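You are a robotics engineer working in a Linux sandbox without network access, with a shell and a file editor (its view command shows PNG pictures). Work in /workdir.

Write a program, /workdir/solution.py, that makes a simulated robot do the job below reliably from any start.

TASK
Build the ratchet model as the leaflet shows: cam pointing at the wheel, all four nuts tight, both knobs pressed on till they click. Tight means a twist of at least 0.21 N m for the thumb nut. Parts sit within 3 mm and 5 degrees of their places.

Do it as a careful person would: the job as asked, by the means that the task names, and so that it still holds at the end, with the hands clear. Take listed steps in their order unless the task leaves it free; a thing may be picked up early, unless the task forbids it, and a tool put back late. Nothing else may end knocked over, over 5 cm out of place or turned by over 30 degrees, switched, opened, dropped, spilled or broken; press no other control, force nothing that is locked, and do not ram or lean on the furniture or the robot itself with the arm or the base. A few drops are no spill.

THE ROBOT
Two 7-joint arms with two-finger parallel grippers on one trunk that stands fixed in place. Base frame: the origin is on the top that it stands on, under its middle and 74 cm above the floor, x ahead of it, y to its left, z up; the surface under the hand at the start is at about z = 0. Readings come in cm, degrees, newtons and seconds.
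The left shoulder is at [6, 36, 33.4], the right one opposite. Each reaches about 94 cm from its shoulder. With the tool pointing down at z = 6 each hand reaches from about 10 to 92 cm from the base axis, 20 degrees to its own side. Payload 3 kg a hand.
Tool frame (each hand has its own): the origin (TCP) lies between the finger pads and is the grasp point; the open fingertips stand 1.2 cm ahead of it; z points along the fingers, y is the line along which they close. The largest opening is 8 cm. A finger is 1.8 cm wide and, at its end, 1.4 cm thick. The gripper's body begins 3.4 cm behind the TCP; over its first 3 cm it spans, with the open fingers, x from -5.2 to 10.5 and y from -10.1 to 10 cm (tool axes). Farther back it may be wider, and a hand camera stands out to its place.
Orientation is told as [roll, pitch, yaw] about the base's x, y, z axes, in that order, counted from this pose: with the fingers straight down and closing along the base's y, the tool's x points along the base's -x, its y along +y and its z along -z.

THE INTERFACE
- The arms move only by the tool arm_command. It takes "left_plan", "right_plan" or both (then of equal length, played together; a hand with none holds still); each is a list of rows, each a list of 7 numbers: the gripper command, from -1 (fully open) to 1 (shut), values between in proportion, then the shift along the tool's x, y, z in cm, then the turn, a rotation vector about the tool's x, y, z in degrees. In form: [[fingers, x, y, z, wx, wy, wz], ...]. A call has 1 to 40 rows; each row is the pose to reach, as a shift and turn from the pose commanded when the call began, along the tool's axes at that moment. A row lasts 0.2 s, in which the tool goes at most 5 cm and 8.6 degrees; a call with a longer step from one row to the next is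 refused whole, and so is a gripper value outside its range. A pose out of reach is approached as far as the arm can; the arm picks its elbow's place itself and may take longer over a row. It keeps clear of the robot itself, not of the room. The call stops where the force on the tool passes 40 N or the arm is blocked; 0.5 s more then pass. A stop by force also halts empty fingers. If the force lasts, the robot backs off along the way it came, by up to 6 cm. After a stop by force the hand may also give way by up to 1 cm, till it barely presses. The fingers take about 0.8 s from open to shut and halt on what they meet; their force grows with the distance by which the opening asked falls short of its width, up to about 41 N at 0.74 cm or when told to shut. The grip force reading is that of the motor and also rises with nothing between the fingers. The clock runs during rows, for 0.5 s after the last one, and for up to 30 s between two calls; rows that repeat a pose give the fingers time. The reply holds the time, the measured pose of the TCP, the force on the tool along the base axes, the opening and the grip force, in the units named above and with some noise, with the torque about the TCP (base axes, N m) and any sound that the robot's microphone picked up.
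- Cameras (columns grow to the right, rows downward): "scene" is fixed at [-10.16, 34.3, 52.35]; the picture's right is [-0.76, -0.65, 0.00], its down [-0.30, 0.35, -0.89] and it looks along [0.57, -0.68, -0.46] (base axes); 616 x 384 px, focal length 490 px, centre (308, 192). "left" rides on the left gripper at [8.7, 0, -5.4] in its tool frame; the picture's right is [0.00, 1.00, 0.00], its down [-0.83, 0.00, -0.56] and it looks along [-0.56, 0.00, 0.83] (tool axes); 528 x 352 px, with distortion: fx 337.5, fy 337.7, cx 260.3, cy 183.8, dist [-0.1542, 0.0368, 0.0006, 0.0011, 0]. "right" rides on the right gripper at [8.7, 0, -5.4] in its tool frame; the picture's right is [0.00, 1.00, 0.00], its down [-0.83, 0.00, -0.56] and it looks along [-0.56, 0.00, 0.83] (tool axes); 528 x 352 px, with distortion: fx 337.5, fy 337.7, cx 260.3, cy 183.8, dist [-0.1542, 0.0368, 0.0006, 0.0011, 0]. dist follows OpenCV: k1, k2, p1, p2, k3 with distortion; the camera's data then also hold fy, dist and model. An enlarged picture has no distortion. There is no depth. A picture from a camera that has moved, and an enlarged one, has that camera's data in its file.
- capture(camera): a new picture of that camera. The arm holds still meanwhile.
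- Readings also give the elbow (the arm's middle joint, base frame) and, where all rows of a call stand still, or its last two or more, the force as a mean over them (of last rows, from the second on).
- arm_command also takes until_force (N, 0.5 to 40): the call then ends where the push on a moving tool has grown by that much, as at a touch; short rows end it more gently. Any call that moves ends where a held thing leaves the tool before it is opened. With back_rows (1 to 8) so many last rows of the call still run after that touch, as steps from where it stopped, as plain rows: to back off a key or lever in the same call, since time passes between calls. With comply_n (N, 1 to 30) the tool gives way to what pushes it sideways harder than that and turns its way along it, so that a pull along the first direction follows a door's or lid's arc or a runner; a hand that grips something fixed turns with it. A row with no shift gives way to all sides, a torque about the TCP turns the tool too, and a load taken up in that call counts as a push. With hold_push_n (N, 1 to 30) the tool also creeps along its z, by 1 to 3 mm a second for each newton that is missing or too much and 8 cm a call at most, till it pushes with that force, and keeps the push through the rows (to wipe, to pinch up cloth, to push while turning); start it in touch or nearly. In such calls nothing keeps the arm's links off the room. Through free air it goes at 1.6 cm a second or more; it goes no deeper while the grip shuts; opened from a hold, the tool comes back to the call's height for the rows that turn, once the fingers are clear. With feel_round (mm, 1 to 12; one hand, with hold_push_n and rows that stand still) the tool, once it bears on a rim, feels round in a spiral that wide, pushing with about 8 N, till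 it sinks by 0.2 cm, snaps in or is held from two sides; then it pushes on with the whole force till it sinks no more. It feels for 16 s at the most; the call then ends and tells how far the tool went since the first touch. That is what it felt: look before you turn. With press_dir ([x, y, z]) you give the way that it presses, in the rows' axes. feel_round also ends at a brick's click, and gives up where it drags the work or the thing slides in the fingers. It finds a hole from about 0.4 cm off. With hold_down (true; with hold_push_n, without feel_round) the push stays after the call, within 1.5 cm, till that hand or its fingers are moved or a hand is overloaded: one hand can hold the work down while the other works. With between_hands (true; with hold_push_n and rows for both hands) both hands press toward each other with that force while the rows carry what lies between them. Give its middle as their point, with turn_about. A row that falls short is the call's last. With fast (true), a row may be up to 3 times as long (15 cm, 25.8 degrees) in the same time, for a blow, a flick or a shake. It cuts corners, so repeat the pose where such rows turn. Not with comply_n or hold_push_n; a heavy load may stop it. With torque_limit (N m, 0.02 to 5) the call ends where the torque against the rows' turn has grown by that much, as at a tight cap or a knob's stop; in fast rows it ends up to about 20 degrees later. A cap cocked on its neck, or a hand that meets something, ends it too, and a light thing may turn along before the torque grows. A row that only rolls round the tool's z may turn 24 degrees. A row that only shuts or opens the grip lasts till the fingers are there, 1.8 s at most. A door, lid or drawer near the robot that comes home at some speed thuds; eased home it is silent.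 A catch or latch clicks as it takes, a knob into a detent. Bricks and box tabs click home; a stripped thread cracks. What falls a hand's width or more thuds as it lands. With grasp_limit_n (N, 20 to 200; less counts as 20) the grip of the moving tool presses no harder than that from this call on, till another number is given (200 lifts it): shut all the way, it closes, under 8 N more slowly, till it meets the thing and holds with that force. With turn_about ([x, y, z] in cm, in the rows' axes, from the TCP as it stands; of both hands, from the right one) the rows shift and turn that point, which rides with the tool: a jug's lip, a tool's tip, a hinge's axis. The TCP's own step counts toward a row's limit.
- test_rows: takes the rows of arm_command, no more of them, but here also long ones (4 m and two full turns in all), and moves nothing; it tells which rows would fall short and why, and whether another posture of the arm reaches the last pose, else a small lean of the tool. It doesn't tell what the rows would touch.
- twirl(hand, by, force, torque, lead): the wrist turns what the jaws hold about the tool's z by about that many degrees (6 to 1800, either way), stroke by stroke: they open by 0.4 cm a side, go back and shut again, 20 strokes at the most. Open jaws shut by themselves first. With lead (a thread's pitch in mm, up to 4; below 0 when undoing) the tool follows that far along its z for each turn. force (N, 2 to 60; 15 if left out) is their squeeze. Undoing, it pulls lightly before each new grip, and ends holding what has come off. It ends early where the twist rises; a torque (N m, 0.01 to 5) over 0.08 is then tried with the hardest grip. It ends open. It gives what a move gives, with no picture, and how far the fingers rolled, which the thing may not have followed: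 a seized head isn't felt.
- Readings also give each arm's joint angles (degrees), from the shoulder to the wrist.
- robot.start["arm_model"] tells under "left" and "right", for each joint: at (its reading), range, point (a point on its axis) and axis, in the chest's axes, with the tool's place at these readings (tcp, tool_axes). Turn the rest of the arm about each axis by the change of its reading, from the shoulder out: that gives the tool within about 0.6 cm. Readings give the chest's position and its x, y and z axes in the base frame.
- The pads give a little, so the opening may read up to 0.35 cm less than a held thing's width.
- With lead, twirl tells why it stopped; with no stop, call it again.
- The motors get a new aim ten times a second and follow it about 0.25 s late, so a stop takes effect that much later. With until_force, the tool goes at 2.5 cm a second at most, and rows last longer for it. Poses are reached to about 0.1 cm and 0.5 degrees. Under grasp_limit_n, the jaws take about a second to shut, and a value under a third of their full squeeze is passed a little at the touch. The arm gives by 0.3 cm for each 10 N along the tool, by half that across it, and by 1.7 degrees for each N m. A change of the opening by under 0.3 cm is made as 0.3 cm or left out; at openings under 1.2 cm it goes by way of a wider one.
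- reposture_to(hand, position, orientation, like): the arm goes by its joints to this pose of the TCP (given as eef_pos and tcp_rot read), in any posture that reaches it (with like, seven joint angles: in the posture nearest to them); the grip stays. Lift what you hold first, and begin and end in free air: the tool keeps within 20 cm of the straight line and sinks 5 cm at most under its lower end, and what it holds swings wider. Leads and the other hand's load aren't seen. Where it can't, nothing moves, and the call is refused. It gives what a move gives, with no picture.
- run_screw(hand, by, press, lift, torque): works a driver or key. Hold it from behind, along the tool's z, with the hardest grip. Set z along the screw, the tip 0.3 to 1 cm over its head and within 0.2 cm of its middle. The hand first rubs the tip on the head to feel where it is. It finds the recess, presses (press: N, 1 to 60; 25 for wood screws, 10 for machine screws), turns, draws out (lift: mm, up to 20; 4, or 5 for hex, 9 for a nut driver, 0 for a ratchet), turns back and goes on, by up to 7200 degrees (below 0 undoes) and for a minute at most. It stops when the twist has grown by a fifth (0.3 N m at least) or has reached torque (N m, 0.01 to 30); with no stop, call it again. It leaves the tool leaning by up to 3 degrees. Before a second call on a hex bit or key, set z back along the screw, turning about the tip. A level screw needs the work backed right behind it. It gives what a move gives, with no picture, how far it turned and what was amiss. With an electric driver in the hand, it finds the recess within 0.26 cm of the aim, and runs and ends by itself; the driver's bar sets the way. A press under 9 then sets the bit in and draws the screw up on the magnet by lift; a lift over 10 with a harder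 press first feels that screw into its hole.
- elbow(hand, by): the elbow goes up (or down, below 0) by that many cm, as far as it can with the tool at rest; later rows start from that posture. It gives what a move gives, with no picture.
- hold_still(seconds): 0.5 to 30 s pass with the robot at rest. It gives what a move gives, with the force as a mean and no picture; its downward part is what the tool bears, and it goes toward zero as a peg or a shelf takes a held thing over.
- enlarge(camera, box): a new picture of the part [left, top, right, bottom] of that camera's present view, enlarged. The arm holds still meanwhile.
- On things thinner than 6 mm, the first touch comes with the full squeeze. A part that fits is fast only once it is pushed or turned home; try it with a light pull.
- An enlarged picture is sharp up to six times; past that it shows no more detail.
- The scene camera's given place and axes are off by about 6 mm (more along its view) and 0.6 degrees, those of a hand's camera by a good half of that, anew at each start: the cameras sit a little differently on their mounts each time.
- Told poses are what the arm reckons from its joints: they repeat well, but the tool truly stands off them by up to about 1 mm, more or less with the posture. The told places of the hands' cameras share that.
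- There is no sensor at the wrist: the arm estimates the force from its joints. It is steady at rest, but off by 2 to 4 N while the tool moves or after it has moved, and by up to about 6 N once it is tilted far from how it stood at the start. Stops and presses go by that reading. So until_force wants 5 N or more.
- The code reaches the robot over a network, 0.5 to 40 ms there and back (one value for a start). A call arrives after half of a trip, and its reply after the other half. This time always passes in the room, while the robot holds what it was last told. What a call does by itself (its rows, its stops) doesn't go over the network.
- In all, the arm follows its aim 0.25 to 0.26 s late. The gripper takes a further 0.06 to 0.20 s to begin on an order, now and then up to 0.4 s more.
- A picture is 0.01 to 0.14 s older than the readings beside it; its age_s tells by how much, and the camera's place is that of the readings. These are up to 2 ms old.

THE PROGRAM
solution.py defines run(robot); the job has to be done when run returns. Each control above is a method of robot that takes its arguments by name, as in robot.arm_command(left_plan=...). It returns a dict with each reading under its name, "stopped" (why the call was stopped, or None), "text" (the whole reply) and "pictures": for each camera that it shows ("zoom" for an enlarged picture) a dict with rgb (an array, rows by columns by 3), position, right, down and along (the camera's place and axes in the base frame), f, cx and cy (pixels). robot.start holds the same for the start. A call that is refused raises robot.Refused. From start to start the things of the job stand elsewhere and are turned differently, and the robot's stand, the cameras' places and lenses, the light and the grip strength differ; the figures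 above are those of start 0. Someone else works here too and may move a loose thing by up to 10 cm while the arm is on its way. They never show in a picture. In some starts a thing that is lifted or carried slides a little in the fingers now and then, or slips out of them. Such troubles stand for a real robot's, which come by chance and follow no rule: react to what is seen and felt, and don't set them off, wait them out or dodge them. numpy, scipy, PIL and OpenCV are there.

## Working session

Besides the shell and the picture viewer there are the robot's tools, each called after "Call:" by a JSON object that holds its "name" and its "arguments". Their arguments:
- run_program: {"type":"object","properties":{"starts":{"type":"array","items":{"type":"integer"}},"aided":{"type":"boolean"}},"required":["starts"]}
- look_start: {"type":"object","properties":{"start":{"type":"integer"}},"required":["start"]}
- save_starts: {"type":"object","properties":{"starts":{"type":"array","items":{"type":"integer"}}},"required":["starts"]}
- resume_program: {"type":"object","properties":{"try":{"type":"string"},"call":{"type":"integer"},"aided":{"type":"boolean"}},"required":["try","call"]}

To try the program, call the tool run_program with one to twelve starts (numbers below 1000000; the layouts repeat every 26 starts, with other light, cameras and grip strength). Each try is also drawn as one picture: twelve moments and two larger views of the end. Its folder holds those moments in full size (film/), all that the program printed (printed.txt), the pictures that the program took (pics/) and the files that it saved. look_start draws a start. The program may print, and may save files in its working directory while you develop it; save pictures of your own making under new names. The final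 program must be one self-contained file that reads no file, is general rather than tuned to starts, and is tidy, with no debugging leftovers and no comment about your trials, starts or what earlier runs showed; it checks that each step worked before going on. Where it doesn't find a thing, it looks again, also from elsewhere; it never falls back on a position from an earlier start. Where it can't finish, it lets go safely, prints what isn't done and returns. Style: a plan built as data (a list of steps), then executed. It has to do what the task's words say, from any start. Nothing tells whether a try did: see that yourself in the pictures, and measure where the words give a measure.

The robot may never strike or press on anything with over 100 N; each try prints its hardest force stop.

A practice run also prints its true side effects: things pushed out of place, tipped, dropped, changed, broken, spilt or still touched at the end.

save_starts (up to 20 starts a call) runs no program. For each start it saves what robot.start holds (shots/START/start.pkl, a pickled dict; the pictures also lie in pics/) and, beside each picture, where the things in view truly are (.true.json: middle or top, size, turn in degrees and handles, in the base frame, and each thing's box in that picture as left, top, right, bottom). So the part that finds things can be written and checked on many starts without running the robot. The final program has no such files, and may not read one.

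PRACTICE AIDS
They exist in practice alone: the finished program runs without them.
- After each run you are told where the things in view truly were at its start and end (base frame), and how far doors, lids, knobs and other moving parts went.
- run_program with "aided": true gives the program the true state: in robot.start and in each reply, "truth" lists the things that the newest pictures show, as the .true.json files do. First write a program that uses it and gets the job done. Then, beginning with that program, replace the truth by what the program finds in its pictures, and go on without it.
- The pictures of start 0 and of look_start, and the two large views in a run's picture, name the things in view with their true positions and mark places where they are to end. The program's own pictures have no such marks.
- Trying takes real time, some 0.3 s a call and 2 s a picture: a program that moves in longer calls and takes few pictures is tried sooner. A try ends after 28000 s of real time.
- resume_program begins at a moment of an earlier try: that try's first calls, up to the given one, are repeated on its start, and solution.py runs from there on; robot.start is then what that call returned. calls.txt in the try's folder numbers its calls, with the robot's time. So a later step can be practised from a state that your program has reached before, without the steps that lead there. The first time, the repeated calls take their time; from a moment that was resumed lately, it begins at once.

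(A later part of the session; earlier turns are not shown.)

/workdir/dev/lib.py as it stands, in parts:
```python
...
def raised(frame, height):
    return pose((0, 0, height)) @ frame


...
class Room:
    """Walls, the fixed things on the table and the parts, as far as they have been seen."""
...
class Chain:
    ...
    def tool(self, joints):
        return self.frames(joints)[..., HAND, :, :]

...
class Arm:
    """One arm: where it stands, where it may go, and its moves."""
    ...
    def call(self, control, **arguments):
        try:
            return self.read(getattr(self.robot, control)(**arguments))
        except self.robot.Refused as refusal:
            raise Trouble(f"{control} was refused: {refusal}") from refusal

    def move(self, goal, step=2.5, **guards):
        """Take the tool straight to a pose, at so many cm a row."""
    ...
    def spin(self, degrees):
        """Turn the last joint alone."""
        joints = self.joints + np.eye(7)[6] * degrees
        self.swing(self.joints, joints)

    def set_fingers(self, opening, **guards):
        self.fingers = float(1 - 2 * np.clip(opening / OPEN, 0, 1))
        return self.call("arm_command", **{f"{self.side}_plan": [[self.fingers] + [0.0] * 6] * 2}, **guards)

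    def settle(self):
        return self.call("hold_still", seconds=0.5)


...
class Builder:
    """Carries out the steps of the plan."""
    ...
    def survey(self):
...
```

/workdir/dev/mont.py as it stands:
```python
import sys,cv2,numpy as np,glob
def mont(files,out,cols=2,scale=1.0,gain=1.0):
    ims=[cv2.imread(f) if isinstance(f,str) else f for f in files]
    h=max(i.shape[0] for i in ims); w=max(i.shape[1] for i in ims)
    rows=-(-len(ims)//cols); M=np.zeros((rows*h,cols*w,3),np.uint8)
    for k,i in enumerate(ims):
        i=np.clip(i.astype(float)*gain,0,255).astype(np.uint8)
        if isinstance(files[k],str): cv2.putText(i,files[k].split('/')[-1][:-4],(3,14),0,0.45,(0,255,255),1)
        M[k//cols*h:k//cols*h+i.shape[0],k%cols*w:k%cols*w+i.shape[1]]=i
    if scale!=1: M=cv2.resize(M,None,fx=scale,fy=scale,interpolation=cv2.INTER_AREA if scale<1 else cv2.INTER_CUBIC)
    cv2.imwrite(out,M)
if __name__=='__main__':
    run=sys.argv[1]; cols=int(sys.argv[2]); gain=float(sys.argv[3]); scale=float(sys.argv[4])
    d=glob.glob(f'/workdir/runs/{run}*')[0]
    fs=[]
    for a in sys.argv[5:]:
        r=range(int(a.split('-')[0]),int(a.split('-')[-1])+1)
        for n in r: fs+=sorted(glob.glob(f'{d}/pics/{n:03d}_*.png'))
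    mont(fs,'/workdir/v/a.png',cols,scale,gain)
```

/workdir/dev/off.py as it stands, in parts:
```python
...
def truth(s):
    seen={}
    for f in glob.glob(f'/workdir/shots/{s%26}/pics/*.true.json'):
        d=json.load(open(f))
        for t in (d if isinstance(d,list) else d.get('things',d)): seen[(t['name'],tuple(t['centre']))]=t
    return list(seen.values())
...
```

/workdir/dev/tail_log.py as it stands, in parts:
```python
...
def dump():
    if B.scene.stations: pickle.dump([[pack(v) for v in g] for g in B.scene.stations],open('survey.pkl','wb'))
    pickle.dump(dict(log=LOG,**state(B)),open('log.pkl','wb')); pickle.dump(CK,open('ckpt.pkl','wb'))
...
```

View /workdir/runs/033_start7/film.png

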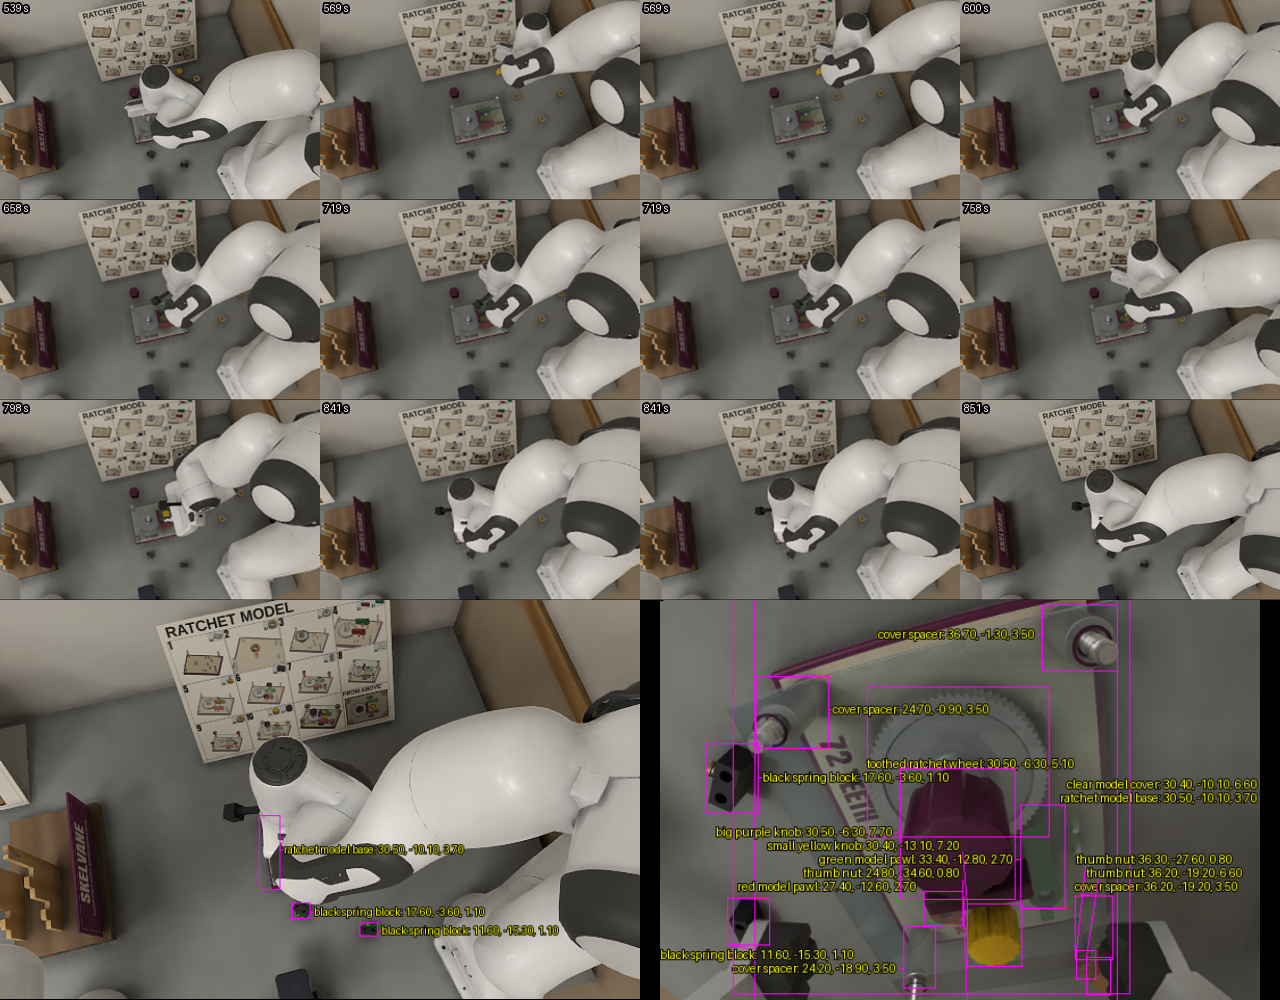

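```bash
cd /workdir && sed -n 520,530p runs/033_start7/calls.txt | cut -c1-200; cat > dev/tail_p.py <<'EOF'
import re
def brief(r):
    return ' | '.join(l for l in r['text'].split('\n') if not re.match(r'(left_|right_|chest|clock|right joints|stops so)',l))[:200]
def run(robot):
    room=Room(); arm=Arm(robot,'right',room); arm.fingers=1-2*arm.width/8
    arm.spin(-200) if 0 else None
    r=arm.call('arm_command',right_plan=[[arm.fingers,0,0,0,0,0,-20*i] for i in range(1,11)])
    r=arm.call('hold_still',seconds=1); print('open',r['right_torque'],arm.joints[6])
    r=arm.set_fingers(0); r=arm.call('hold_still',seconds=1); print('shut',r['right_torque'],arm.width,r['right_finger_force'],arm.force)
    out=[]
    for i in range(24):
        r=arm.call('arm_command',right_plan=[[1,0,0,0,0,0,1 if i<8 else 4]]*3); out.append('%.1f:%.2f%s'%(arm.joints[6],r['right_torque'][2],brief(r)))
    print(' '.join(out)); print(arm.force,arm.width,arm.tool[:3,3])
    out=[]
    for i in range(16):
        r=arm.call('arm_command',right_plan=[[1,0,0,0,0,0,-1 if i<6 else -5]]*3); out.append('%.1f:%.2f%s'%(arm.joints[6],r['right_torque'][2],brief(r)))
    print(' '.join(out))
    arm.set_fingers(4); arm.move(raised(arm.tool,7))
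EOF
python3 dev/build.py dev/tail_log.py dev/tail_p.py; cat dev/build.py; cat dev/off.py
```

```text
520 604.3 s enlarge
521 605.6 s arm_command
522 606.7 s hold_still
523 607.7 s hold_still
524 657.8 s twirl
525 719.4 s twirl
526 755.7 s twirl
527 757.0 s arm_command
528 758.1 s hold_still
529 759.1 s reposture_to
530 763.5 s reposture_to
import sys,glob
# usage: build.py [extra tail file]; without: the final program
src=''.join(open(f).read() for f in sorted(glob.glob('/workdir/src/[0-9]*.py')))
open('/workdir/dev/lib.py','w').write(src+'DEBUG=None\n')
for t in sys.argv[1:]: src+='\n\n'+open(t).read()
open('/workdir/solution.py','w').write(src)
import sys,time,pickle,glob,json,re; sys.path.insert(0,'/workdir/dev')
from lib import *
from mont import mont
np.set_printoptions(precision=2,suppress=True,linewidth=170)
class Obj: pass
def world(s):
    r=Obj(); r.start=pickle.load(open(f'/workdir/shots/{s%26}/start.pkl','rb')); r.Refused=RuntimeError
    room=Room(); R=Arm(r,'right',room); L=Arm(r,'left',room); R.other,L.other=L,R
    return room,{'right':Camera(R),'left':Camera(L)}
def unpack(d,cams):
    v=View.__new__(View); v.camera=cams[d['side']]; v.tool=d['tool']; v.opening=d['opening']; v.joints=d['joints']; v.other_joints=d['other']
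    v.rgb=cv2.imdecode(d['png'],1); v.size=np.array(v.rgb.shape[1::-1]); v.focal=d['focal']; v.middle=d['middle']
    return v
def survey(s):
    f=sorted(glob.glob(f'/workdir/runs/*_start{s}/survey.pkl'))[-1]
    room,cams=world(s)
    return room,cams,[[unpack(d,cams) for d in g] for g in pickle.load(open(f,'rb'))]
def bgr(v,gain=1): return np.clip(v.rgb[:,:,::-1]*float(gain),0,255).astype('u1').copy()
def truth(s):
    seen={}
    for f in glob.glob(f'/workdir/shots/{s%26}/pics/*.true.json'):
        d=json.load(open(f))
        for t in (d if isinstance(d,list) else d.get('things',d)): seen[(t['name'],tuple(t['centre']))]=t
    return list(seen.values())
def overlay(v,kind,frame,others=(),gain=1.3,k=1,reach=0.1):
    im=bgr(v,gain)
    if k!=1: im=cv2.resize(im,None,fx=k,fy=k,interpolation=cv2.INTER_CUBIC)
    e=find_edges(v,kind,frame,others,reach)
    if len(e.points)==0: return im
    ok=e.strong&(np.abs(e.misses(frame))<np.hypot(.05,1.2*e.scales))
    for (u,w),o in zip((v.project(carry(frame,e.points))+.5)*k-.5,ok): cv2.circle(im,(int(round(u)),int(round(w))),1,(0,255,0) if o else (0,0,255),-1)
    return im
KN={k.name:k for k in KINDS}
def lastrun(s): return sorted(glob.glob(f'/workdir/runs/*_start{s}'))[-1]
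def mapimg(s,D):
    room,cams,G=survey(s); top=0;n=0
    for g in G:
        a,seen=flatten(g,lambda v:v.smooth,MAP); top=top+a*seen[...,None]; n=n+seen
    im=np.clip(top/np.maximum(n,1)[...,None]*1.3,0,255)[...,::-1].astype('u1').copy()
    f=D['fixtures']>0; im[f]=im[f]*0.6+np.array([0,0,90])
    for nrm,o in D['walls']: im[np.abs(MAP[...,:2]@nrm-o)<.2]=(0,255,255)
    for name,fr,*_ in D["things"]:
        for p in KN[name].prisms:
            cv2.polylines(im,[np.int32(cell_of(carry(fr,p.corners([0])))[:,::-1]*16)],True,(255,255,0),1,shift=4)
    return im[::-1,::-1].copy()
def loadlog(s):
    D=pickle.load(open((s if isinstance(s,str) else lastrun(s))+'/log.pkl','rb')); return D
def logviews(l,s=0):
    room,cams=world(s); vs=[unpack(d,cams) for d in l['views']]
    vs[0].camera.mount=l['views'][0]['mount'].copy(); vs[0].camera.tint=l['views'][0]['tint']; return vs
def logover(l,i=-1,gain=1.3):
    vs=logviews(l); m=max(l['matches'],key=lambda m:m[4]) if l['matches'] else (l['kind'],l['frame'],0,0)
    oth=[Thing(KN[n],f) for n,f in l['things'] if not (n==m[0] and apart(f,m[1])<1.5)]
    im=overlay(vs[i],KN[m[0]],m[1],oth,gain); cv2.putText(im,'%s %s %.2f'%(l['tag'],m[0],m[2]),(3,14),0,.5,(0,255,255),1); return im
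def builder(run,step=None):
    d=sorted(glob.glob('/workdir/runs/%s*'%run))[-1]; s=int(d.split('start')[-1])
    c=loadlog(d) if step is None else [c for c in pickle.load(open(d+'/ckpt.pkl','rb')) if c['step']==step][0]
    r=Obj(); r.start=pickle.load(open(f'/workdir/shots/{s%26}/start.pkl','rb')); r.Refused=RuntimeError
    B=Builder(r); B.room.things=[Thing(KN[n],f,s,seat) for n,f,s,seat in c['things']]; B.room.walls=c['walls']; B.room.fixtures=c['fixtures']
    for a in B.arms: a.joints=a.rest.copy()
    B.room.update(); return B
def rundir(run): return sorted(glob.glob('/workdir/runs/%s*'%run))[-1]
```

Call:
{"name": "resume_program", "arguments": {"try": "033_start7", "call": 526}}

```text
start 7: the program ran to its end; ended at 813 s after 46 calls; force stops 0; side effects: none; picture: runs/034_start7/film.png
truly, at the start (base frame, cm): ratchet model base middle [30.5, -10.0, 3.7], turned -91.0 degrees; wide bronze bush middle [20.0, -26.0, 0.5], turned 1.0 degrees; toothed ratchet wheel middle [18.9, 9.6, 2.5], turned -116.0 degrees; green model pawl middle [32.1, -34.5, 1.1], turned -17.0 degrees; red model pawl middle [49.4, -37.2, 1.1], turned -95.0 degrees; yellow selector cam middle [27.6, 26.4, 2.9], turned -44.0 degrees; black spring block middle [17.6, -3.6, 1.1], turned -136.0 degrees; black spring block middle [11.6, -15.3, 1.1], turned 71.0 degrees; cover spacer middle [39.8, -40.1, 1.9], turned -46.0 degrees; cover spacer middle [42.2, -20.1, 1.9], turned -131.0 degrees; cover spacer middle [43.3, -9.1, 1.9], turned -157.0 degrees; cover spacer middle [26.8, -25.6, 1.9], turned -16.0 degrees; clear model cover middle [43.0, 14.5, 1.2], turned -94.0 degrees; thumb nut middle [43.9, -30.0, 0.8], turned -27.0 degrees; thumb nut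 middle [24.8, -34.6, 0.8], turned -146.0 degrees; thumb nut middle [36.3, -27.6, 0.8], turned 66.0 degrees
truly, at the end (base frame, cm): ratchet model base middle [30.4, -10.1, 3.7], turned -92.0 degrees; toothed ratchet wheel middle [30.6, -6.3, 5.1], turned 131.0 degrees; green model pawl middle [33.4, -12.8, 2.7], turned -93.0 degrees; red model pawl middle [27.4, -12.6, 2.7], turned -91.0 degrees; yellow selector cam middle [30.4, -12.5, 4.5], turned -91.0 degrees; black spring block middle [17.6, -3.6, 1.1], turned -136.0 degrees; black spring block middle [11.6, -15.3, 1.1], turned 71.0 degrees; cover spacer middle [24.2, -18.9, 3.5], turned 174.0 degrees; cover spacer middle [24.7, -0.9, 3.5], turned 50.0 degrees; cover spacer middle [36.2, -19.2, 3.5], turned -54.0 degrees; cover spacer middle [36.7, -1.3, 3.5], turned -17.0 degrees; clear model cover middle [30.4, -10.1, 6.6], turned -92.0 degrees; thumb nut middle [36.2, -19.2, 6.7], turned -98.0 degrees; thumb nut middle [24.8, -34.6, 0.8], turned -146.0 degrees; thumb nut middle [36.3, -27.6, 0.8], turned 66.0 degrees; big purple knob middle [43.9, -3.2, 1.6], turned -62.0 degrees
open [0.0, -0.13, -0.05] -76.9
shut [-0.12, -0.06, 0.01] 2.73 29.7 [-1.4 -0.4  1.7]
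-76.9:0.21 -76.1:0.22 -75.3:0.16 -73.8:0.21 -73.0:0.32 -72.4:0.24 -71.2:0.32 -70.0:0.30 -66.8:0.24 -62.8:0.24 -59.5:0.22 -56.1:0.22 -52.1:0.18 -48.4:0.10 -44.7:0.42 -41.3:0.29 -37.3:0.27 -33.5:-0.02 -28.1:-0.08 -24.6:0.15 -21.3:0.34 -17.6:0.10 -14.1:0.23 -10.9:0.24
[0.8 2.7 0.9] 2.73 [ 36.09 -19.12   7.19]
-10.1:0.09 -11.6:-0.06 -12.5:0.04 -13.8:-0.01 -14.7:0.07 -16.1:-0.01 -20.8:0.03 -25.7:0.21 -30.5:0.11 -35.2:-0.01 -40.2:0.02 -44.9:0.15 -49.4:0.08 -54.6:-0.02 -58.6:-0.04 -63.3:0.10
```

```bash
cd /workdir && tail -4 runs/034_start7/calls.txt; cat > dev/tail_p.py <<'EOF'
import re
def brief(r):
    return ' | '.join(l for l in r['text'].split('\n') if not re.match(r'(left_|right_|chest|clock|right joints|stops so|truth)',l))[:300]
def run(robot):
    room=Room(); arm=Arm(robot,'right',room); arm.fingers=1-2*arm.width/8
    def nut():
        r=robot.capture(camera='right')
        return [(t['centre'],t.get('turn',t.get('yaw',t))) for t in r['truth'] if 'nut' in t['name'] and t['centre'][2]>5]
    print(nut())
    for tq in (.1,.15,.22,.3,.45,.8):
        r=arm.call('twirl',hand='right',by=200,torque=tq,lead=1.25); print(tq,brief(r),r['clock'],'q7 %.0f z %.2f'%(arm.joints[6],arm.tool[2,3]),nut())
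    arm.set_fingers(4); arm.move(raised(arm.tool,7))
EOF
python3 dev/build.py dev/tail_log.py dev/tail_p.py; python3 -c "
import json;d=json.load(open('shots/7/pics/'+sorted(__import__('os').listdir('shots/7/pics'))[2])) ;print(str(d)[:600])"
```

```text
569 808.2 s arm_command
570 809.4 s arm_command
571 811.3 s arm_command
572 812.6 s arm_command
{'time_s': 0.0, 'things': [{'name': 'ratchet model base', 'centre': [30.5, -10.0, 3.7], 'size': [21.0, 15.0, 7.3], 'yaw': -91.0, 'tilt': 0, 'foot_top_z': [0.0, 7.3]}, {'name': 'wide bronze bush', 'centre': [20.0, -26.0, 0.5], 'size': [2.6, 2.6, 1.0], 'yaw': 1.0, 'tilt': 0, 'foot_top_z': [0.0, 1.0]}, {'name': 'toothed ratchet wheel', 'centre': [18.9, 9.6, 2.5], 'size': [8.4, 8.4, 5.0], 'yaw': -116.0, 'tilt': 0, 'foot_top_z': [0.0, 5.0]}, {'name': 'green model pawl', 'centre': [32.1, -34.5, 1.1], 'size': [6.4, 2.0, 2.2], 'yaw': -17.0, 'tilt': 0, 'foot_top_z': [0.0, 2.2]}, {'name': 'red model paw
```

Call:
{"name": "resume_program", "arguments": {"try": "034_start7", "call": 570, "aided": true}}

```text
start 7: the program ran to its end; ended at 924 s after 15 calls; force stops 0; side effects: none; picture: runs/035_start7/film.png
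truly, at the start (base frame, cm): ratchet model base middle [30.5, -10.0, 3.7], turned -91.0 degrees; wide bronze bush middle [20.0, -26.0, 0.5], turned 1.0 degrees; toothed ratchet wheel middle [18.9, 9.6, 2.5], turned -116.0 degrees; green model pawl middle [32.1, -34.5, 1.1], turned -17.0 degrees; red model pawl middle [49.4, -37.2, 1.1], turned -95.0 degrees; yellow selector cam middle [27.6, 26.4, 2.9], turned -44.0 degrees; black spring block middle [17.6, -3.6, 1.1], turned -136.0 degrees; black spring block middle [11.6, -15.3, 1.1], turned 71.0 degrees; cover spacer middle [39.8, -40.1, 1.9], turned -46.0 degrees; cover spacer middle [42.2, -20.1, 1.9], turned -131.0 degrees; cover spacer middle [43.3, -9.1, 1.9], turned -157.0 degrees; cover spacer middle [26.8, -25.6, 1.9], turned -16.0 degrees; clear model cover middle [43.0, 14.5, 1.2], turned -94.0 degrees; thumb nut middle [43.9, -30.0, 0.8], turned -27.0 degrees; thumb nut middle [24.8, -34.6, 0.8], turned -146.0 degrees; thumb nut middle [36.3, -27.6, 0.8], turned 66.0 degrees
truly, at the end (base frame, cm): ratchet model base middle [30.5, -10.1, 3.7], turned -92.0 degrees; toothed ratchet wheel middle [30.6, -6.4, 5.1], turned 131.0 degrees; green model pawl middle [33.4, -12.9, 2.7], turned -93.0 degrees; red model pawl middle [27.4, -12.6, 2.7], turned -92.0 degrees; yellow selector cam middle [30.4, -12.6, 4.5], turned -91.0 degrees; black spring block middle [17.6, -3.6, 1.1], turned -136.0 degrees; black spring block middle [11.6, -15.3, 1.1], turned 71.0 degrees; cover spacer middle [24.1, -18.9, 3.5], turned 173.0 degrees; cover spacer middle [24.8, -1.0, 3.5], turned 49.0 degrees; cover spacer middle [36.1, -19.4, 3.5], turned -54.0 degrees; cover spacer middle [36.8, -1.4, 3.5], turned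 -18.0 degrees; clear model cover middle [30.4, -10.2, 6.6], turned -92.0 degrees; thumb nut middle [36.1, -19.4, 6.6], turned -156.0 degrees; thumb nut middle [24.8, -34.6, 0.8], turned -146.0 degrees; thumb nut middle [36.3, -27.6, 0.8], turned 66.0 degrees; big purple knob middle [43.9, -3.2, 1.6], turned -62.0 degrees
[([36.2, -19.2, 6.7], -98.0)]
0.1 fingers rolled: 38.0 | strokes: 2 | stopped: the twist at the wrist rose to the torque asked for 823.7 q7 -58 z 7.12 [([36.2, -19.2, 6.6], -135.0)]
0.15 fingers rolled: 2.0 | strokes: 2 | stopped: the twist at the wrist rose to the torque asked for 835.7 q7 -52 z 7.10 [([36.2, -19.2, 6.6], -141.0)]
0.22 fingers rolled: 200.0 | strokes: 3 855.6 q7 141 z 7.25 [([36.2, -19.3, 6.6], -154.0)]
0.3 fingers rolled: 200.0 | strokes: 3 884.5 q7 -11 z 7.14 [([36.2, -19.3, 6.6], -154.0)]
0.45 fingers rolled: 200.0 | strokes: 3 903.6 q7 7 z 7.27 [([36.1, -19.3, 6.6], -155.0)]
0.8 fingers rolled: 200.0 | strokes: 3 922.0 q7 27 z 7.25 [([36.1, -19.4, 6.6], -156.0)]
```

```bash
cd /workdir && python3 -c "
import sys; sys.path.insert(0,'dev')
from off import *
seen=set()
for t in truth(7):
    if t['name'] not in seen: seen.add(t['name']); print(t['name'],t['size'],t['foot_top_z'])
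"
```

```text
ratchet model base [21.0, 15.0, 7.3] [0.0, 7.3]
wide bronze bush [2.6, 2.6, 1.0] [0.0, 1.0]
toothed ratchet wheel [8.4, 8.4, 5.0] [0.0, 5.0]
green model pawl [6.4, 2.0, 2.2] [0.0, 2.2]
red model pawl [6.4, 2.0, 2.2] [0.0, 2.2]
yellow selector cam [3.7, 2.6, 5.8] [0.0, 5.8]
black spring block [3.0, 2.2, 2.2] [0.0, 2.2]
cover spacer [1.8, 1.8, 3.8] [0.0, 3.8]
clear model cover [20.6, 14.6, 2.3] [0.0, 2.3]
thumb nut [2.8, 2.8, 1.5] [0.0, 1.5]
```

```bash
cd /workdir && tail -4 runs/035_start7/calls.txt; cat > dev/tail_p.py <<'EOF'
import re
def brief(r):
    return ' | '.join(l for l in r['text'].split('\n') if not re.match(r'(left_|right_|chest|clock|right joints|stops so|truth)',l))[:100]
def run(robot):
    room=Room(); arm=Arm(robot,'right',room); arm.fingers=1-2*arm.width/8
    def nut():
        r=robot.capture(camera='right')
        b=[t['yaw'] for t in r['truth'] if 'base' in t['name']]
        return [(t['centre'],t['yaw'],b) for t in r['truth'] if 'nut' in t['name'] and t['centre'][2]>5]
    def roll(deg,n,**k):
        T=[]
        for i in range(n):
            r=arm.call('arm_command',right_plan=[[arm.fingers,0,0,0,0,0,deg/2],[arm.fingers,0,0,0,0,0,deg]],**k); T.append(r['right_torque'][2])
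        return '%.2f+-%.2f'%(np.mean(T),np.std(T))+brief(r)
    print('rest',[arm.settle()['right_torque'][2] for _ in range(6)])
    print('free back',roll(-14,10),'free fwd',roll(6,10))
    z=arm.tool[2,3]
    for name,dz,dx in (('same',0,0),('deep',7.15-z,0),('high',7.9-z,0)):
        t0=arm.tool.copy(); arm.move(raised(t0,dz)); r=arm.set_fingers(0,grasp_limit_n=200); r=arm.settle()
        print(name,'z %.2f'%arm.tool[2,3],arm.width,r['right_finger_force'],roll(6,10),arm.width,arm.force,nut())
        arm.set_fingers(4); arm.move(t0)
    arm.move(raised(arm.tool,7))
EOF
python3 dev/build.py dev/tail_log.py dev/tail_p.py; grep -h -o "finger_force[^,]*" runs/*/printed.txt | head
```

```text
582 922.0 s twirl
583 922.0 s capture
584 923.0 s arm_command
585 924.3 s arm_command
finger_force: 0.1
finger_force: 0.1
finger_force'
finger_force'
finger_force: 0.0
finger_force: 0.0
finger_force'
finger_force'
finger_force: 0.1
finger_force: 0.1
```

Call:
{"name": "resume_program", "arguments": {"try": "035_start7", "call": 583, "aided": true}}

```text
start 7: the program ran to its end; ended at 999 s after 75 calls; force stops 0; side effects: none; picture: runs/036_start7/film.png
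truly, at the start (base frame, cm): ratchet model base middle [30.5, -10.0, 3.7], turned -91.0 degrees; wide bronze bush middle [20.0, -26.0, 0.5], turned 1.0 degrees; toothed ratchet wheel middle [18.9, 9.6, 2.5], turned -116.0 degrees; green model pawl middle [32.1, -34.5, 1.1], turned -17.0 degrees; red model pawl middle [49.4, -37.2, 1.1], turned -95.0 degrees; yellow selector cam middle [27.6, 26.4, 2.9], turned -44.0 degrees; black spring block middle [17.6, -3.6, 1.1], turned -136.0 degrees; black spring block middle [11.6, -15.3, 1.1], turned 71.0 degrees; cover spacer middle [39.8, -40.1, 1.9], turned -46.0 degrees; cover spacer middle [42.2, -20.1, 1.9], turned -131.0 degrees; cover spacer middle [43.3, -9.1, 1.9], turned -157.0 degrees; cover spacer middle [26.8, -25.6, 1.9], turned -16.0 degrees; clear model cover middle [43.0, 14.5, 1.2], turned -94.0 degrees; thumb nut middle [43.9, -30.0, 0.8], turned -27.0 degrees; thumb nut middle [24.8, -34.6, 0.8], turned -146.0 degrees; thumb nut middle [36.3, -27.6, 0.8], turned 66.0 degrees
truly, at the end (base frame, cm): ratchet model base middle [30.4, -10.2, 3.7], turned -92.0 degrees; toothed ratchet wheel middle [30.6, -6.4, 5.1], turned 131.0 degrees; green model pawl middle [33.4, -12.9, 2.7], turned -93.0 degrees; red model pawl middle [27.3, -12.6, 2.7], turned -92.0 degrees; yellow selector cam middle [30.4, -12.6, 4.5], turned -92.0 degrees; black spring block middle [17.6, -3.6, 1.1], turned -136.0 degrees; black spring block middle [11.6, -15.3, 1.1], turned 71.0 degrees; cover spacer middle [24.1, -18.9, 3.5], turned 173.0 degrees; cover spacer middle [24.8, -1.0, 3.5], turned 49.0 degrees; cover spacer middle [36.0, -19.4, 3.5], turned -54.0 degrees; cover spacer middle [36.8, -1.5, 3.5], turned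 -18.0 degrees; clear model cover middle [30.4, -10.2, 6.6], turned -93.0 degrees; thumb nut middle [36.1, -19.4, 6.6], turned -158.0 degrees; thumb nut middle [24.8, -34.6, 0.8], turned -146.0 degrees; thumb nut middle [36.3, -27.6, 0.8], turned 66.0 degrees; big purple knob middle [43.9, -3.2, 1.6], turned -62.0 degrees
rest [0.16, 0.16, 0.15, 0.16, 0.16, 0.16]
free back 0.03+-0.04 free fwd 0.07+-0.07
same z 7.29 2.71 28.4 0.22+-0.17 2.75 [-0.5 -1.   3.5] [([36.1, -19.4, 6.6], -157.0, [-92.0])]
deep z 7.19 2.71 28.9 0.25+-0.09 2.75 [-1.  -1.1  2.9] [([36.1, -19.4, 6.6], -157.0, [-92.0])]
high z 7.85 2.71 29.0 0.24+-0.12 2.73 [-4.3  1.2  3.3] [([36.1, -19.4, 6.6], -158.0, [-92.0])]
```

```bash
cd /workdir && cat > dev/tail_p.py <<'EOF'
import re
def run(robot):
    room=Room(); arm=Arm(robot,'right',room); arm.fingers=1-2*arm.width/8
    t0=arm.tool.copy(); arm.move(raised(t0,7.95-t0[2,3])); print(arm.force); r=arm.set_fingers(0); out=[]
    for i in range(12):
        r=arm.call('arm_command',right_plan=[[1,0,0,.1,0,0,0]]*2); out.append('%.2f:%.1f'%(arm.tool[2,3],arm.force[2]))
    r=arm.call('hold_still',seconds=2); print(out,arm.force,arm.tool[2,3])
    arm.set_fingers(4); arm.move(t0)
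    for grip in (4,0):
        out=[]
        for lim in (.1,.15,.2,.25,.3,.35,.4,.5):
            arm.set_fingers(4); arm.spin(-60-arm.joints[6]); arm.set_fingers(grip)
            r=arm.call('arm_command',right_plan=[[arm.fingers,0,0,0,0,0,4*i] for i in range(1,11)],torque_limit=lim)
            out.append('%.2f:%.0f%s'%(lim,arm.joints[6]+60,'S' if r['stopped'] else ''))
        print(grip,out)
    arm.set_fingers(4);arm.move(raised(arm.tool,7))
EOF
python3 dev/build.py dev/tail_log.py dev/tail_p.py
```

```text
(no output)
```

Call:
{"name": "resume_program", "arguments": {"try": "035_start7", "call": 583}}

```text
start 7: the program crashed; ended at 945 s after 19 calls; force stops 1, the hardest at 40 N; side effects: none; picture: runs/037_start7/film.png
truly, at the start (base frame, cm): ratchet model base middle [30.5, -10.0, 3.7], turned -91.0 degrees; wide bronze bush middle [20.0, -26.0, 0.5], turned 1.0 degrees; toothed ratchet wheel middle [18.9, 9.6, 2.5], turned -116.0 degrees; green model pawl middle [32.1, -34.5, 1.1], turned -17.0 degrees; red model pawl middle [49.4, -37.2, 1.1], turned -95.0 degrees; yellow selector cam middle [27.6, 26.4, 2.9], turned -44.0 degrees; black spring block middle [17.6, -3.6, 1.1], turned -136.0 degrees; black spring block middle [11.6, -15.3, 1.1], turned 71.0 degrees; cover spacer middle [39.8, -40.1, 1.9], turned -46.0 degrees; cover spacer middle [42.2, -20.1, 1.9], turned -131.0 degrees; cover spacer middle [43.3, -9.1, 1.9], turned -157.0 degrees; cover spacer middle [26.8, -25.6, 1.9], turned -16.0 degrees; clear model cover middle [43.0, 14.5, 1.2], turned -94.0 degrees; thumb nut middle [43.9, -30.0, 0.8], turned -27.0 degrees; thumb nut middle [24.8, -34.6, 0.8], turned -146.0 degrees; thumb nut middle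 [36.3, -27.6, 0.8], turned 66.0 degrees
truly, at the end (base frame, cm): ratchet model base middle [30.5, -10.1, 3.7], turned -92.0 degrees; toothed ratchet wheel middle [30.6, -6.4, 5.1], turned 131.0 degrees; green model pawl middle [33.4, -12.9, 2.7], turned -93.0 degrees; red model pawl middle [27.4, -12.6, 2.7], turned -92.0 degrees; yellow selector cam middle [30.4, -12.6, 4.5], turned -91.0 degrees; black spring block middle [17.6, -3.6, 1.1], turned -136.0 degrees; black spring block middle [11.6, -15.3, 1.1], turned 71.0 degrees; cover spacer middle [24.1, -18.9, 3.5], turned 173.0 degrees; cover spacer middle [24.8, -1.0, 3.5], turned 50.0 degrees; cover spacer middle [36.1, -19.4, 3.5], turned -54.0 degrees; cover spacer middle [36.8, -1.4, 3.5], turned -18.0 degrees; clear model cover middle [30.4, -10.2, 6.6], turned -92.0 degrees; thumb nut middle [36.1, -19.4, 6.6], turned -155.0 degrees; thumb nut middle [24.8, -34.6, 0.8], turned -146.0 degrees; thumb nut middle [36.3, -27.6, 0.8], turned 66.0 degrees; thumb nut middle [33.1, -45.5, 0.8], turned 2.0 degrees
[-1.2  1.2  1. ]
['7.90:1.9', '7.90:5.2', '7.90:8.1', '7.90:11.8', '7.86:14.7', '7.77:15.9', '7.71:16.5', '7.61:16.3', '7.50:15.8', '7.47:20.1', '7.46:24.8', '7.46:28.8'] [-8.5 -0.1 28.3] 7.45
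Traceback (most recent call last):
  File "solution.py", line 1480, in run
    arm.set_fingers(4); arm.spin(-60-arm.joints[6]); arm.set_fingers(grip)
                        ~~~~~~~~^^^^^^^^^^^^^^^^^^^
  File "solution.py", line 577, in spin
    self.swing(self.joints, joints)
    ~~~~~~~~~~^^^^^^^^^^^^^^^^^^^^^
  File "solution.py", line 526, in swing
    reply = self.call("reposture_to", hand=self.side, position=places[-1].tolist(), orientation=angles.tolist(),
  File "solution.py", line 1465, in _c
    REF.append((self.side,q0,np.array(a['like'])*self.chain.signs+self.chain.zeros,self.joints.copy(),self.other.joints.copy(),ok)); pickle.dump(REF,open('ref.pkl','wb'))
                                                                                                      ^^^^^^^^^^^^^^^^^
AttributeError: 'NoneType' object has no attribute 'joints'
```

```bash
cd /workdir && cat > dev/tail_p.py <<'EOF'
import re
def brief(r):
    return ' | '.join(l for l in r['text'].split('\n') if not re.match(r'(left_|right_|chest|clock|right joints|stops so|truth)',l))[:100]
def run(robot):
    room=Room(); arm=Arm(robot,'right',room); arm.other=Arm(robot,'left',room); arm.fingers=1-2*arm.width/8
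    def nut():
        r=robot.capture(camera='right')
        b=[t['yaw'] for t in r['truth'] if 'base' in t['name']]
        return [(t['centre'],t['yaw'],b) for t in r['truth'] if 'nut' in t['name'] and t['centre'][2]>5]
    def back(): arm.set_fingers(4); arm.spin(-120-arm.joints[6])
    print(nut())
    back(); arm.set_fingers(0); r=arm.call('arm_command',right_plan=[[1,0,0,0,0,0,23*i] for i in range(1,9)]); print('plain 23',brief(r),nut())
    back(); r=arm.call('arm_command',right_plan=[[1,0,0,0,0,0,23*i] for i in range(1,11)]); print('shut while turning',brief(r),nut())
    back(); arm.set_fingers(0); r=arm.call('arm_command',right_plan=[[1,0,0,0,0,0,25*((i+1)//2)] for i in range(1,13)],fast=True); print('jerks',brief(r),nut())
    back(); arm.set_fingers(0)
    try: r=arm.call('arm_command',right_plan=[[1,0,0,0,0,0,50*i] for i in (1,2,3,3)],fast=True); print('fast50',brief(r),nut())
    except Trouble as t: print(t)
    arm.set_fingers(4); arm.spin(60-arm.joints[6]); arm.set_fingers(0)
    out=[]
    for i in range(12):
        r=arm.call('arm_command',right_plan=[[1,0,0,0,0,0,-4]]*2); out.append('%.0f:%.2f'%(arm.joints[6]-60,r['right_torque'][2]))
    print(out,nut())
    arm.set_fingers(4);arm.move(raised(arm.tool,7))
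EOF
python3 dev/build.py dev/tail_log.py dev/tail_p.py
```

```text
(no output)
```

Call:
{"name": "resume_program", "arguments": {"try": "035_start7", "call": 583, "aided": true}}

```text
start 7: the program ran to its end; ended at 979 s after 37 calls; force stops 0; side effects: none; picture: runs/038_start7/film.png
truly, at the start (base frame, cm): ratchet model base middle [30.5, -10.0, 3.7], turned -91.0 degrees; wide bronze bush middle [20.0, -26.0, 0.5], turned 1.0 degrees; toothed ratchet wheel middle [18.9, 9.6, 2.5], turned -116.0 degrees; green model pawl middle [32.1, -34.5, 1.1], turned -17.0 degrees; red model pawl middle [49.4, -37.2, 1.1], turned -95.0 degrees; yellow selector cam middle [27.6, 26.4, 2.9], turned -44.0 degrees; black spring block middle [17.6, -3.6, 1.1], turned -136.0 degrees; black spring block middle [11.6, -15.3, 1.1], turned 71.0 degrees; cover spacer middle [39.8, -40.1, 1.9], turned -46.0 degrees; cover spacer middle [42.2, -20.1, 1.9], turned -131.0 degrees; cover spacer middle [43.3, -9.1, 1.9], turned -157.0 degrees; cover spacer middle [26.8, -25.6, 1.9], turned -16.0 degrees; clear model cover middle [43.0, 14.5, 1.2], turned -94.0 degrees; thumb nut middle [43.9, -30.0, 0.8], turned -27.0 degrees; thumb nut middle [24.8, -34.6, 0.8], turned -146.0 degrees; thumb nut middle [36.3, -27.6, 0.8], turned 66.0 degrees
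truly, at the end (base frame, cm): ratchet model base middle [30.5, -10.2, 3.7], turned -93.0 degrees; toothed ratchet wheel middle [30.7, -6.5, 5.1], turned 130.0 degrees; green model pawl middle [33.4, -13.0, 2.7], turned -94.0 degrees; red model pawl middle [27.3, -12.7, 2.7], turned -93.0 degrees; yellow selector cam middle [30.4, -12.7, 4.5], turned -92.0 degrees; black spring block middle [17.6, -3.6, 1.1], turned -136.0 degrees; black spring block middle [11.6, -15.3, 1.1], turned 71.0 degrees; cover spacer middle [24.0, -18.9, 3.5], turned 173.0 degrees; cover spacer middle [24.9, -1.0, 3.5], turned 48.0 degrees; cover spacer middle [36.0, -19.5, 3.5], turned -55.0 degrees; cover spacer middle [36.9, -1.6, 3.5], turned -19.0 degrees; clear model cover middle [30.4, -10.2, 6.6], turned -93.0 degrees; thumb nut middle [36.0, -19.5, 6.6], turned -157.0 degrees; thumb nut middle [24.8, -34.6, 0.8], turned -146.0 degrees; thumb nut middle [36.3, -27.6, 0.8], turned 66.0 degrees; big purple knob middle [43.9, -3.2, 1.6], turned -62.0 degrees
[([36.1, -19.4, 6.6], -156.0, [-92.0])]
plain 23  [([36.0, -19.4, 6.6], -157.0, [-93.0])]
shut while turning  [([36.0, -19.5, 6.6], -158.0, [-93.0])]
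jerks  [([36.0, -19.5, 6.6], -158.0, [-93.0])]
arm_command was refused: row 1 steps farther than a row can; nothing moved
['-3:-0.43', '-7:-0.42', '-10:-0.13', '-14:-0.08', '-18:-0.05', '-21:-0.13', '-25:0.19', '-29:0.30', '-32:0.05', '-36:-0.21', '-40:-0.14', '-43:-0.08'] [([36.0, -19.5, 6.6], -157.0, [-93.0])]
```

```bash
cd /workdir && cat > dev/tail_survey.py <<'EOF'
def run(robot):
    global B
    B=Builder(robot); t=time.time()
    try: B.survey()
    except Exception: print(traceback.format_exc()[-300:])
    print('%.0fs'%(time.time()-t),B.arms[0].set_fingers(0)['right_finger_force']); dump()
EOF
python3 dev/build.py dev/tail_log.py dev/tail_survey.py
```

```text
(no output)
```

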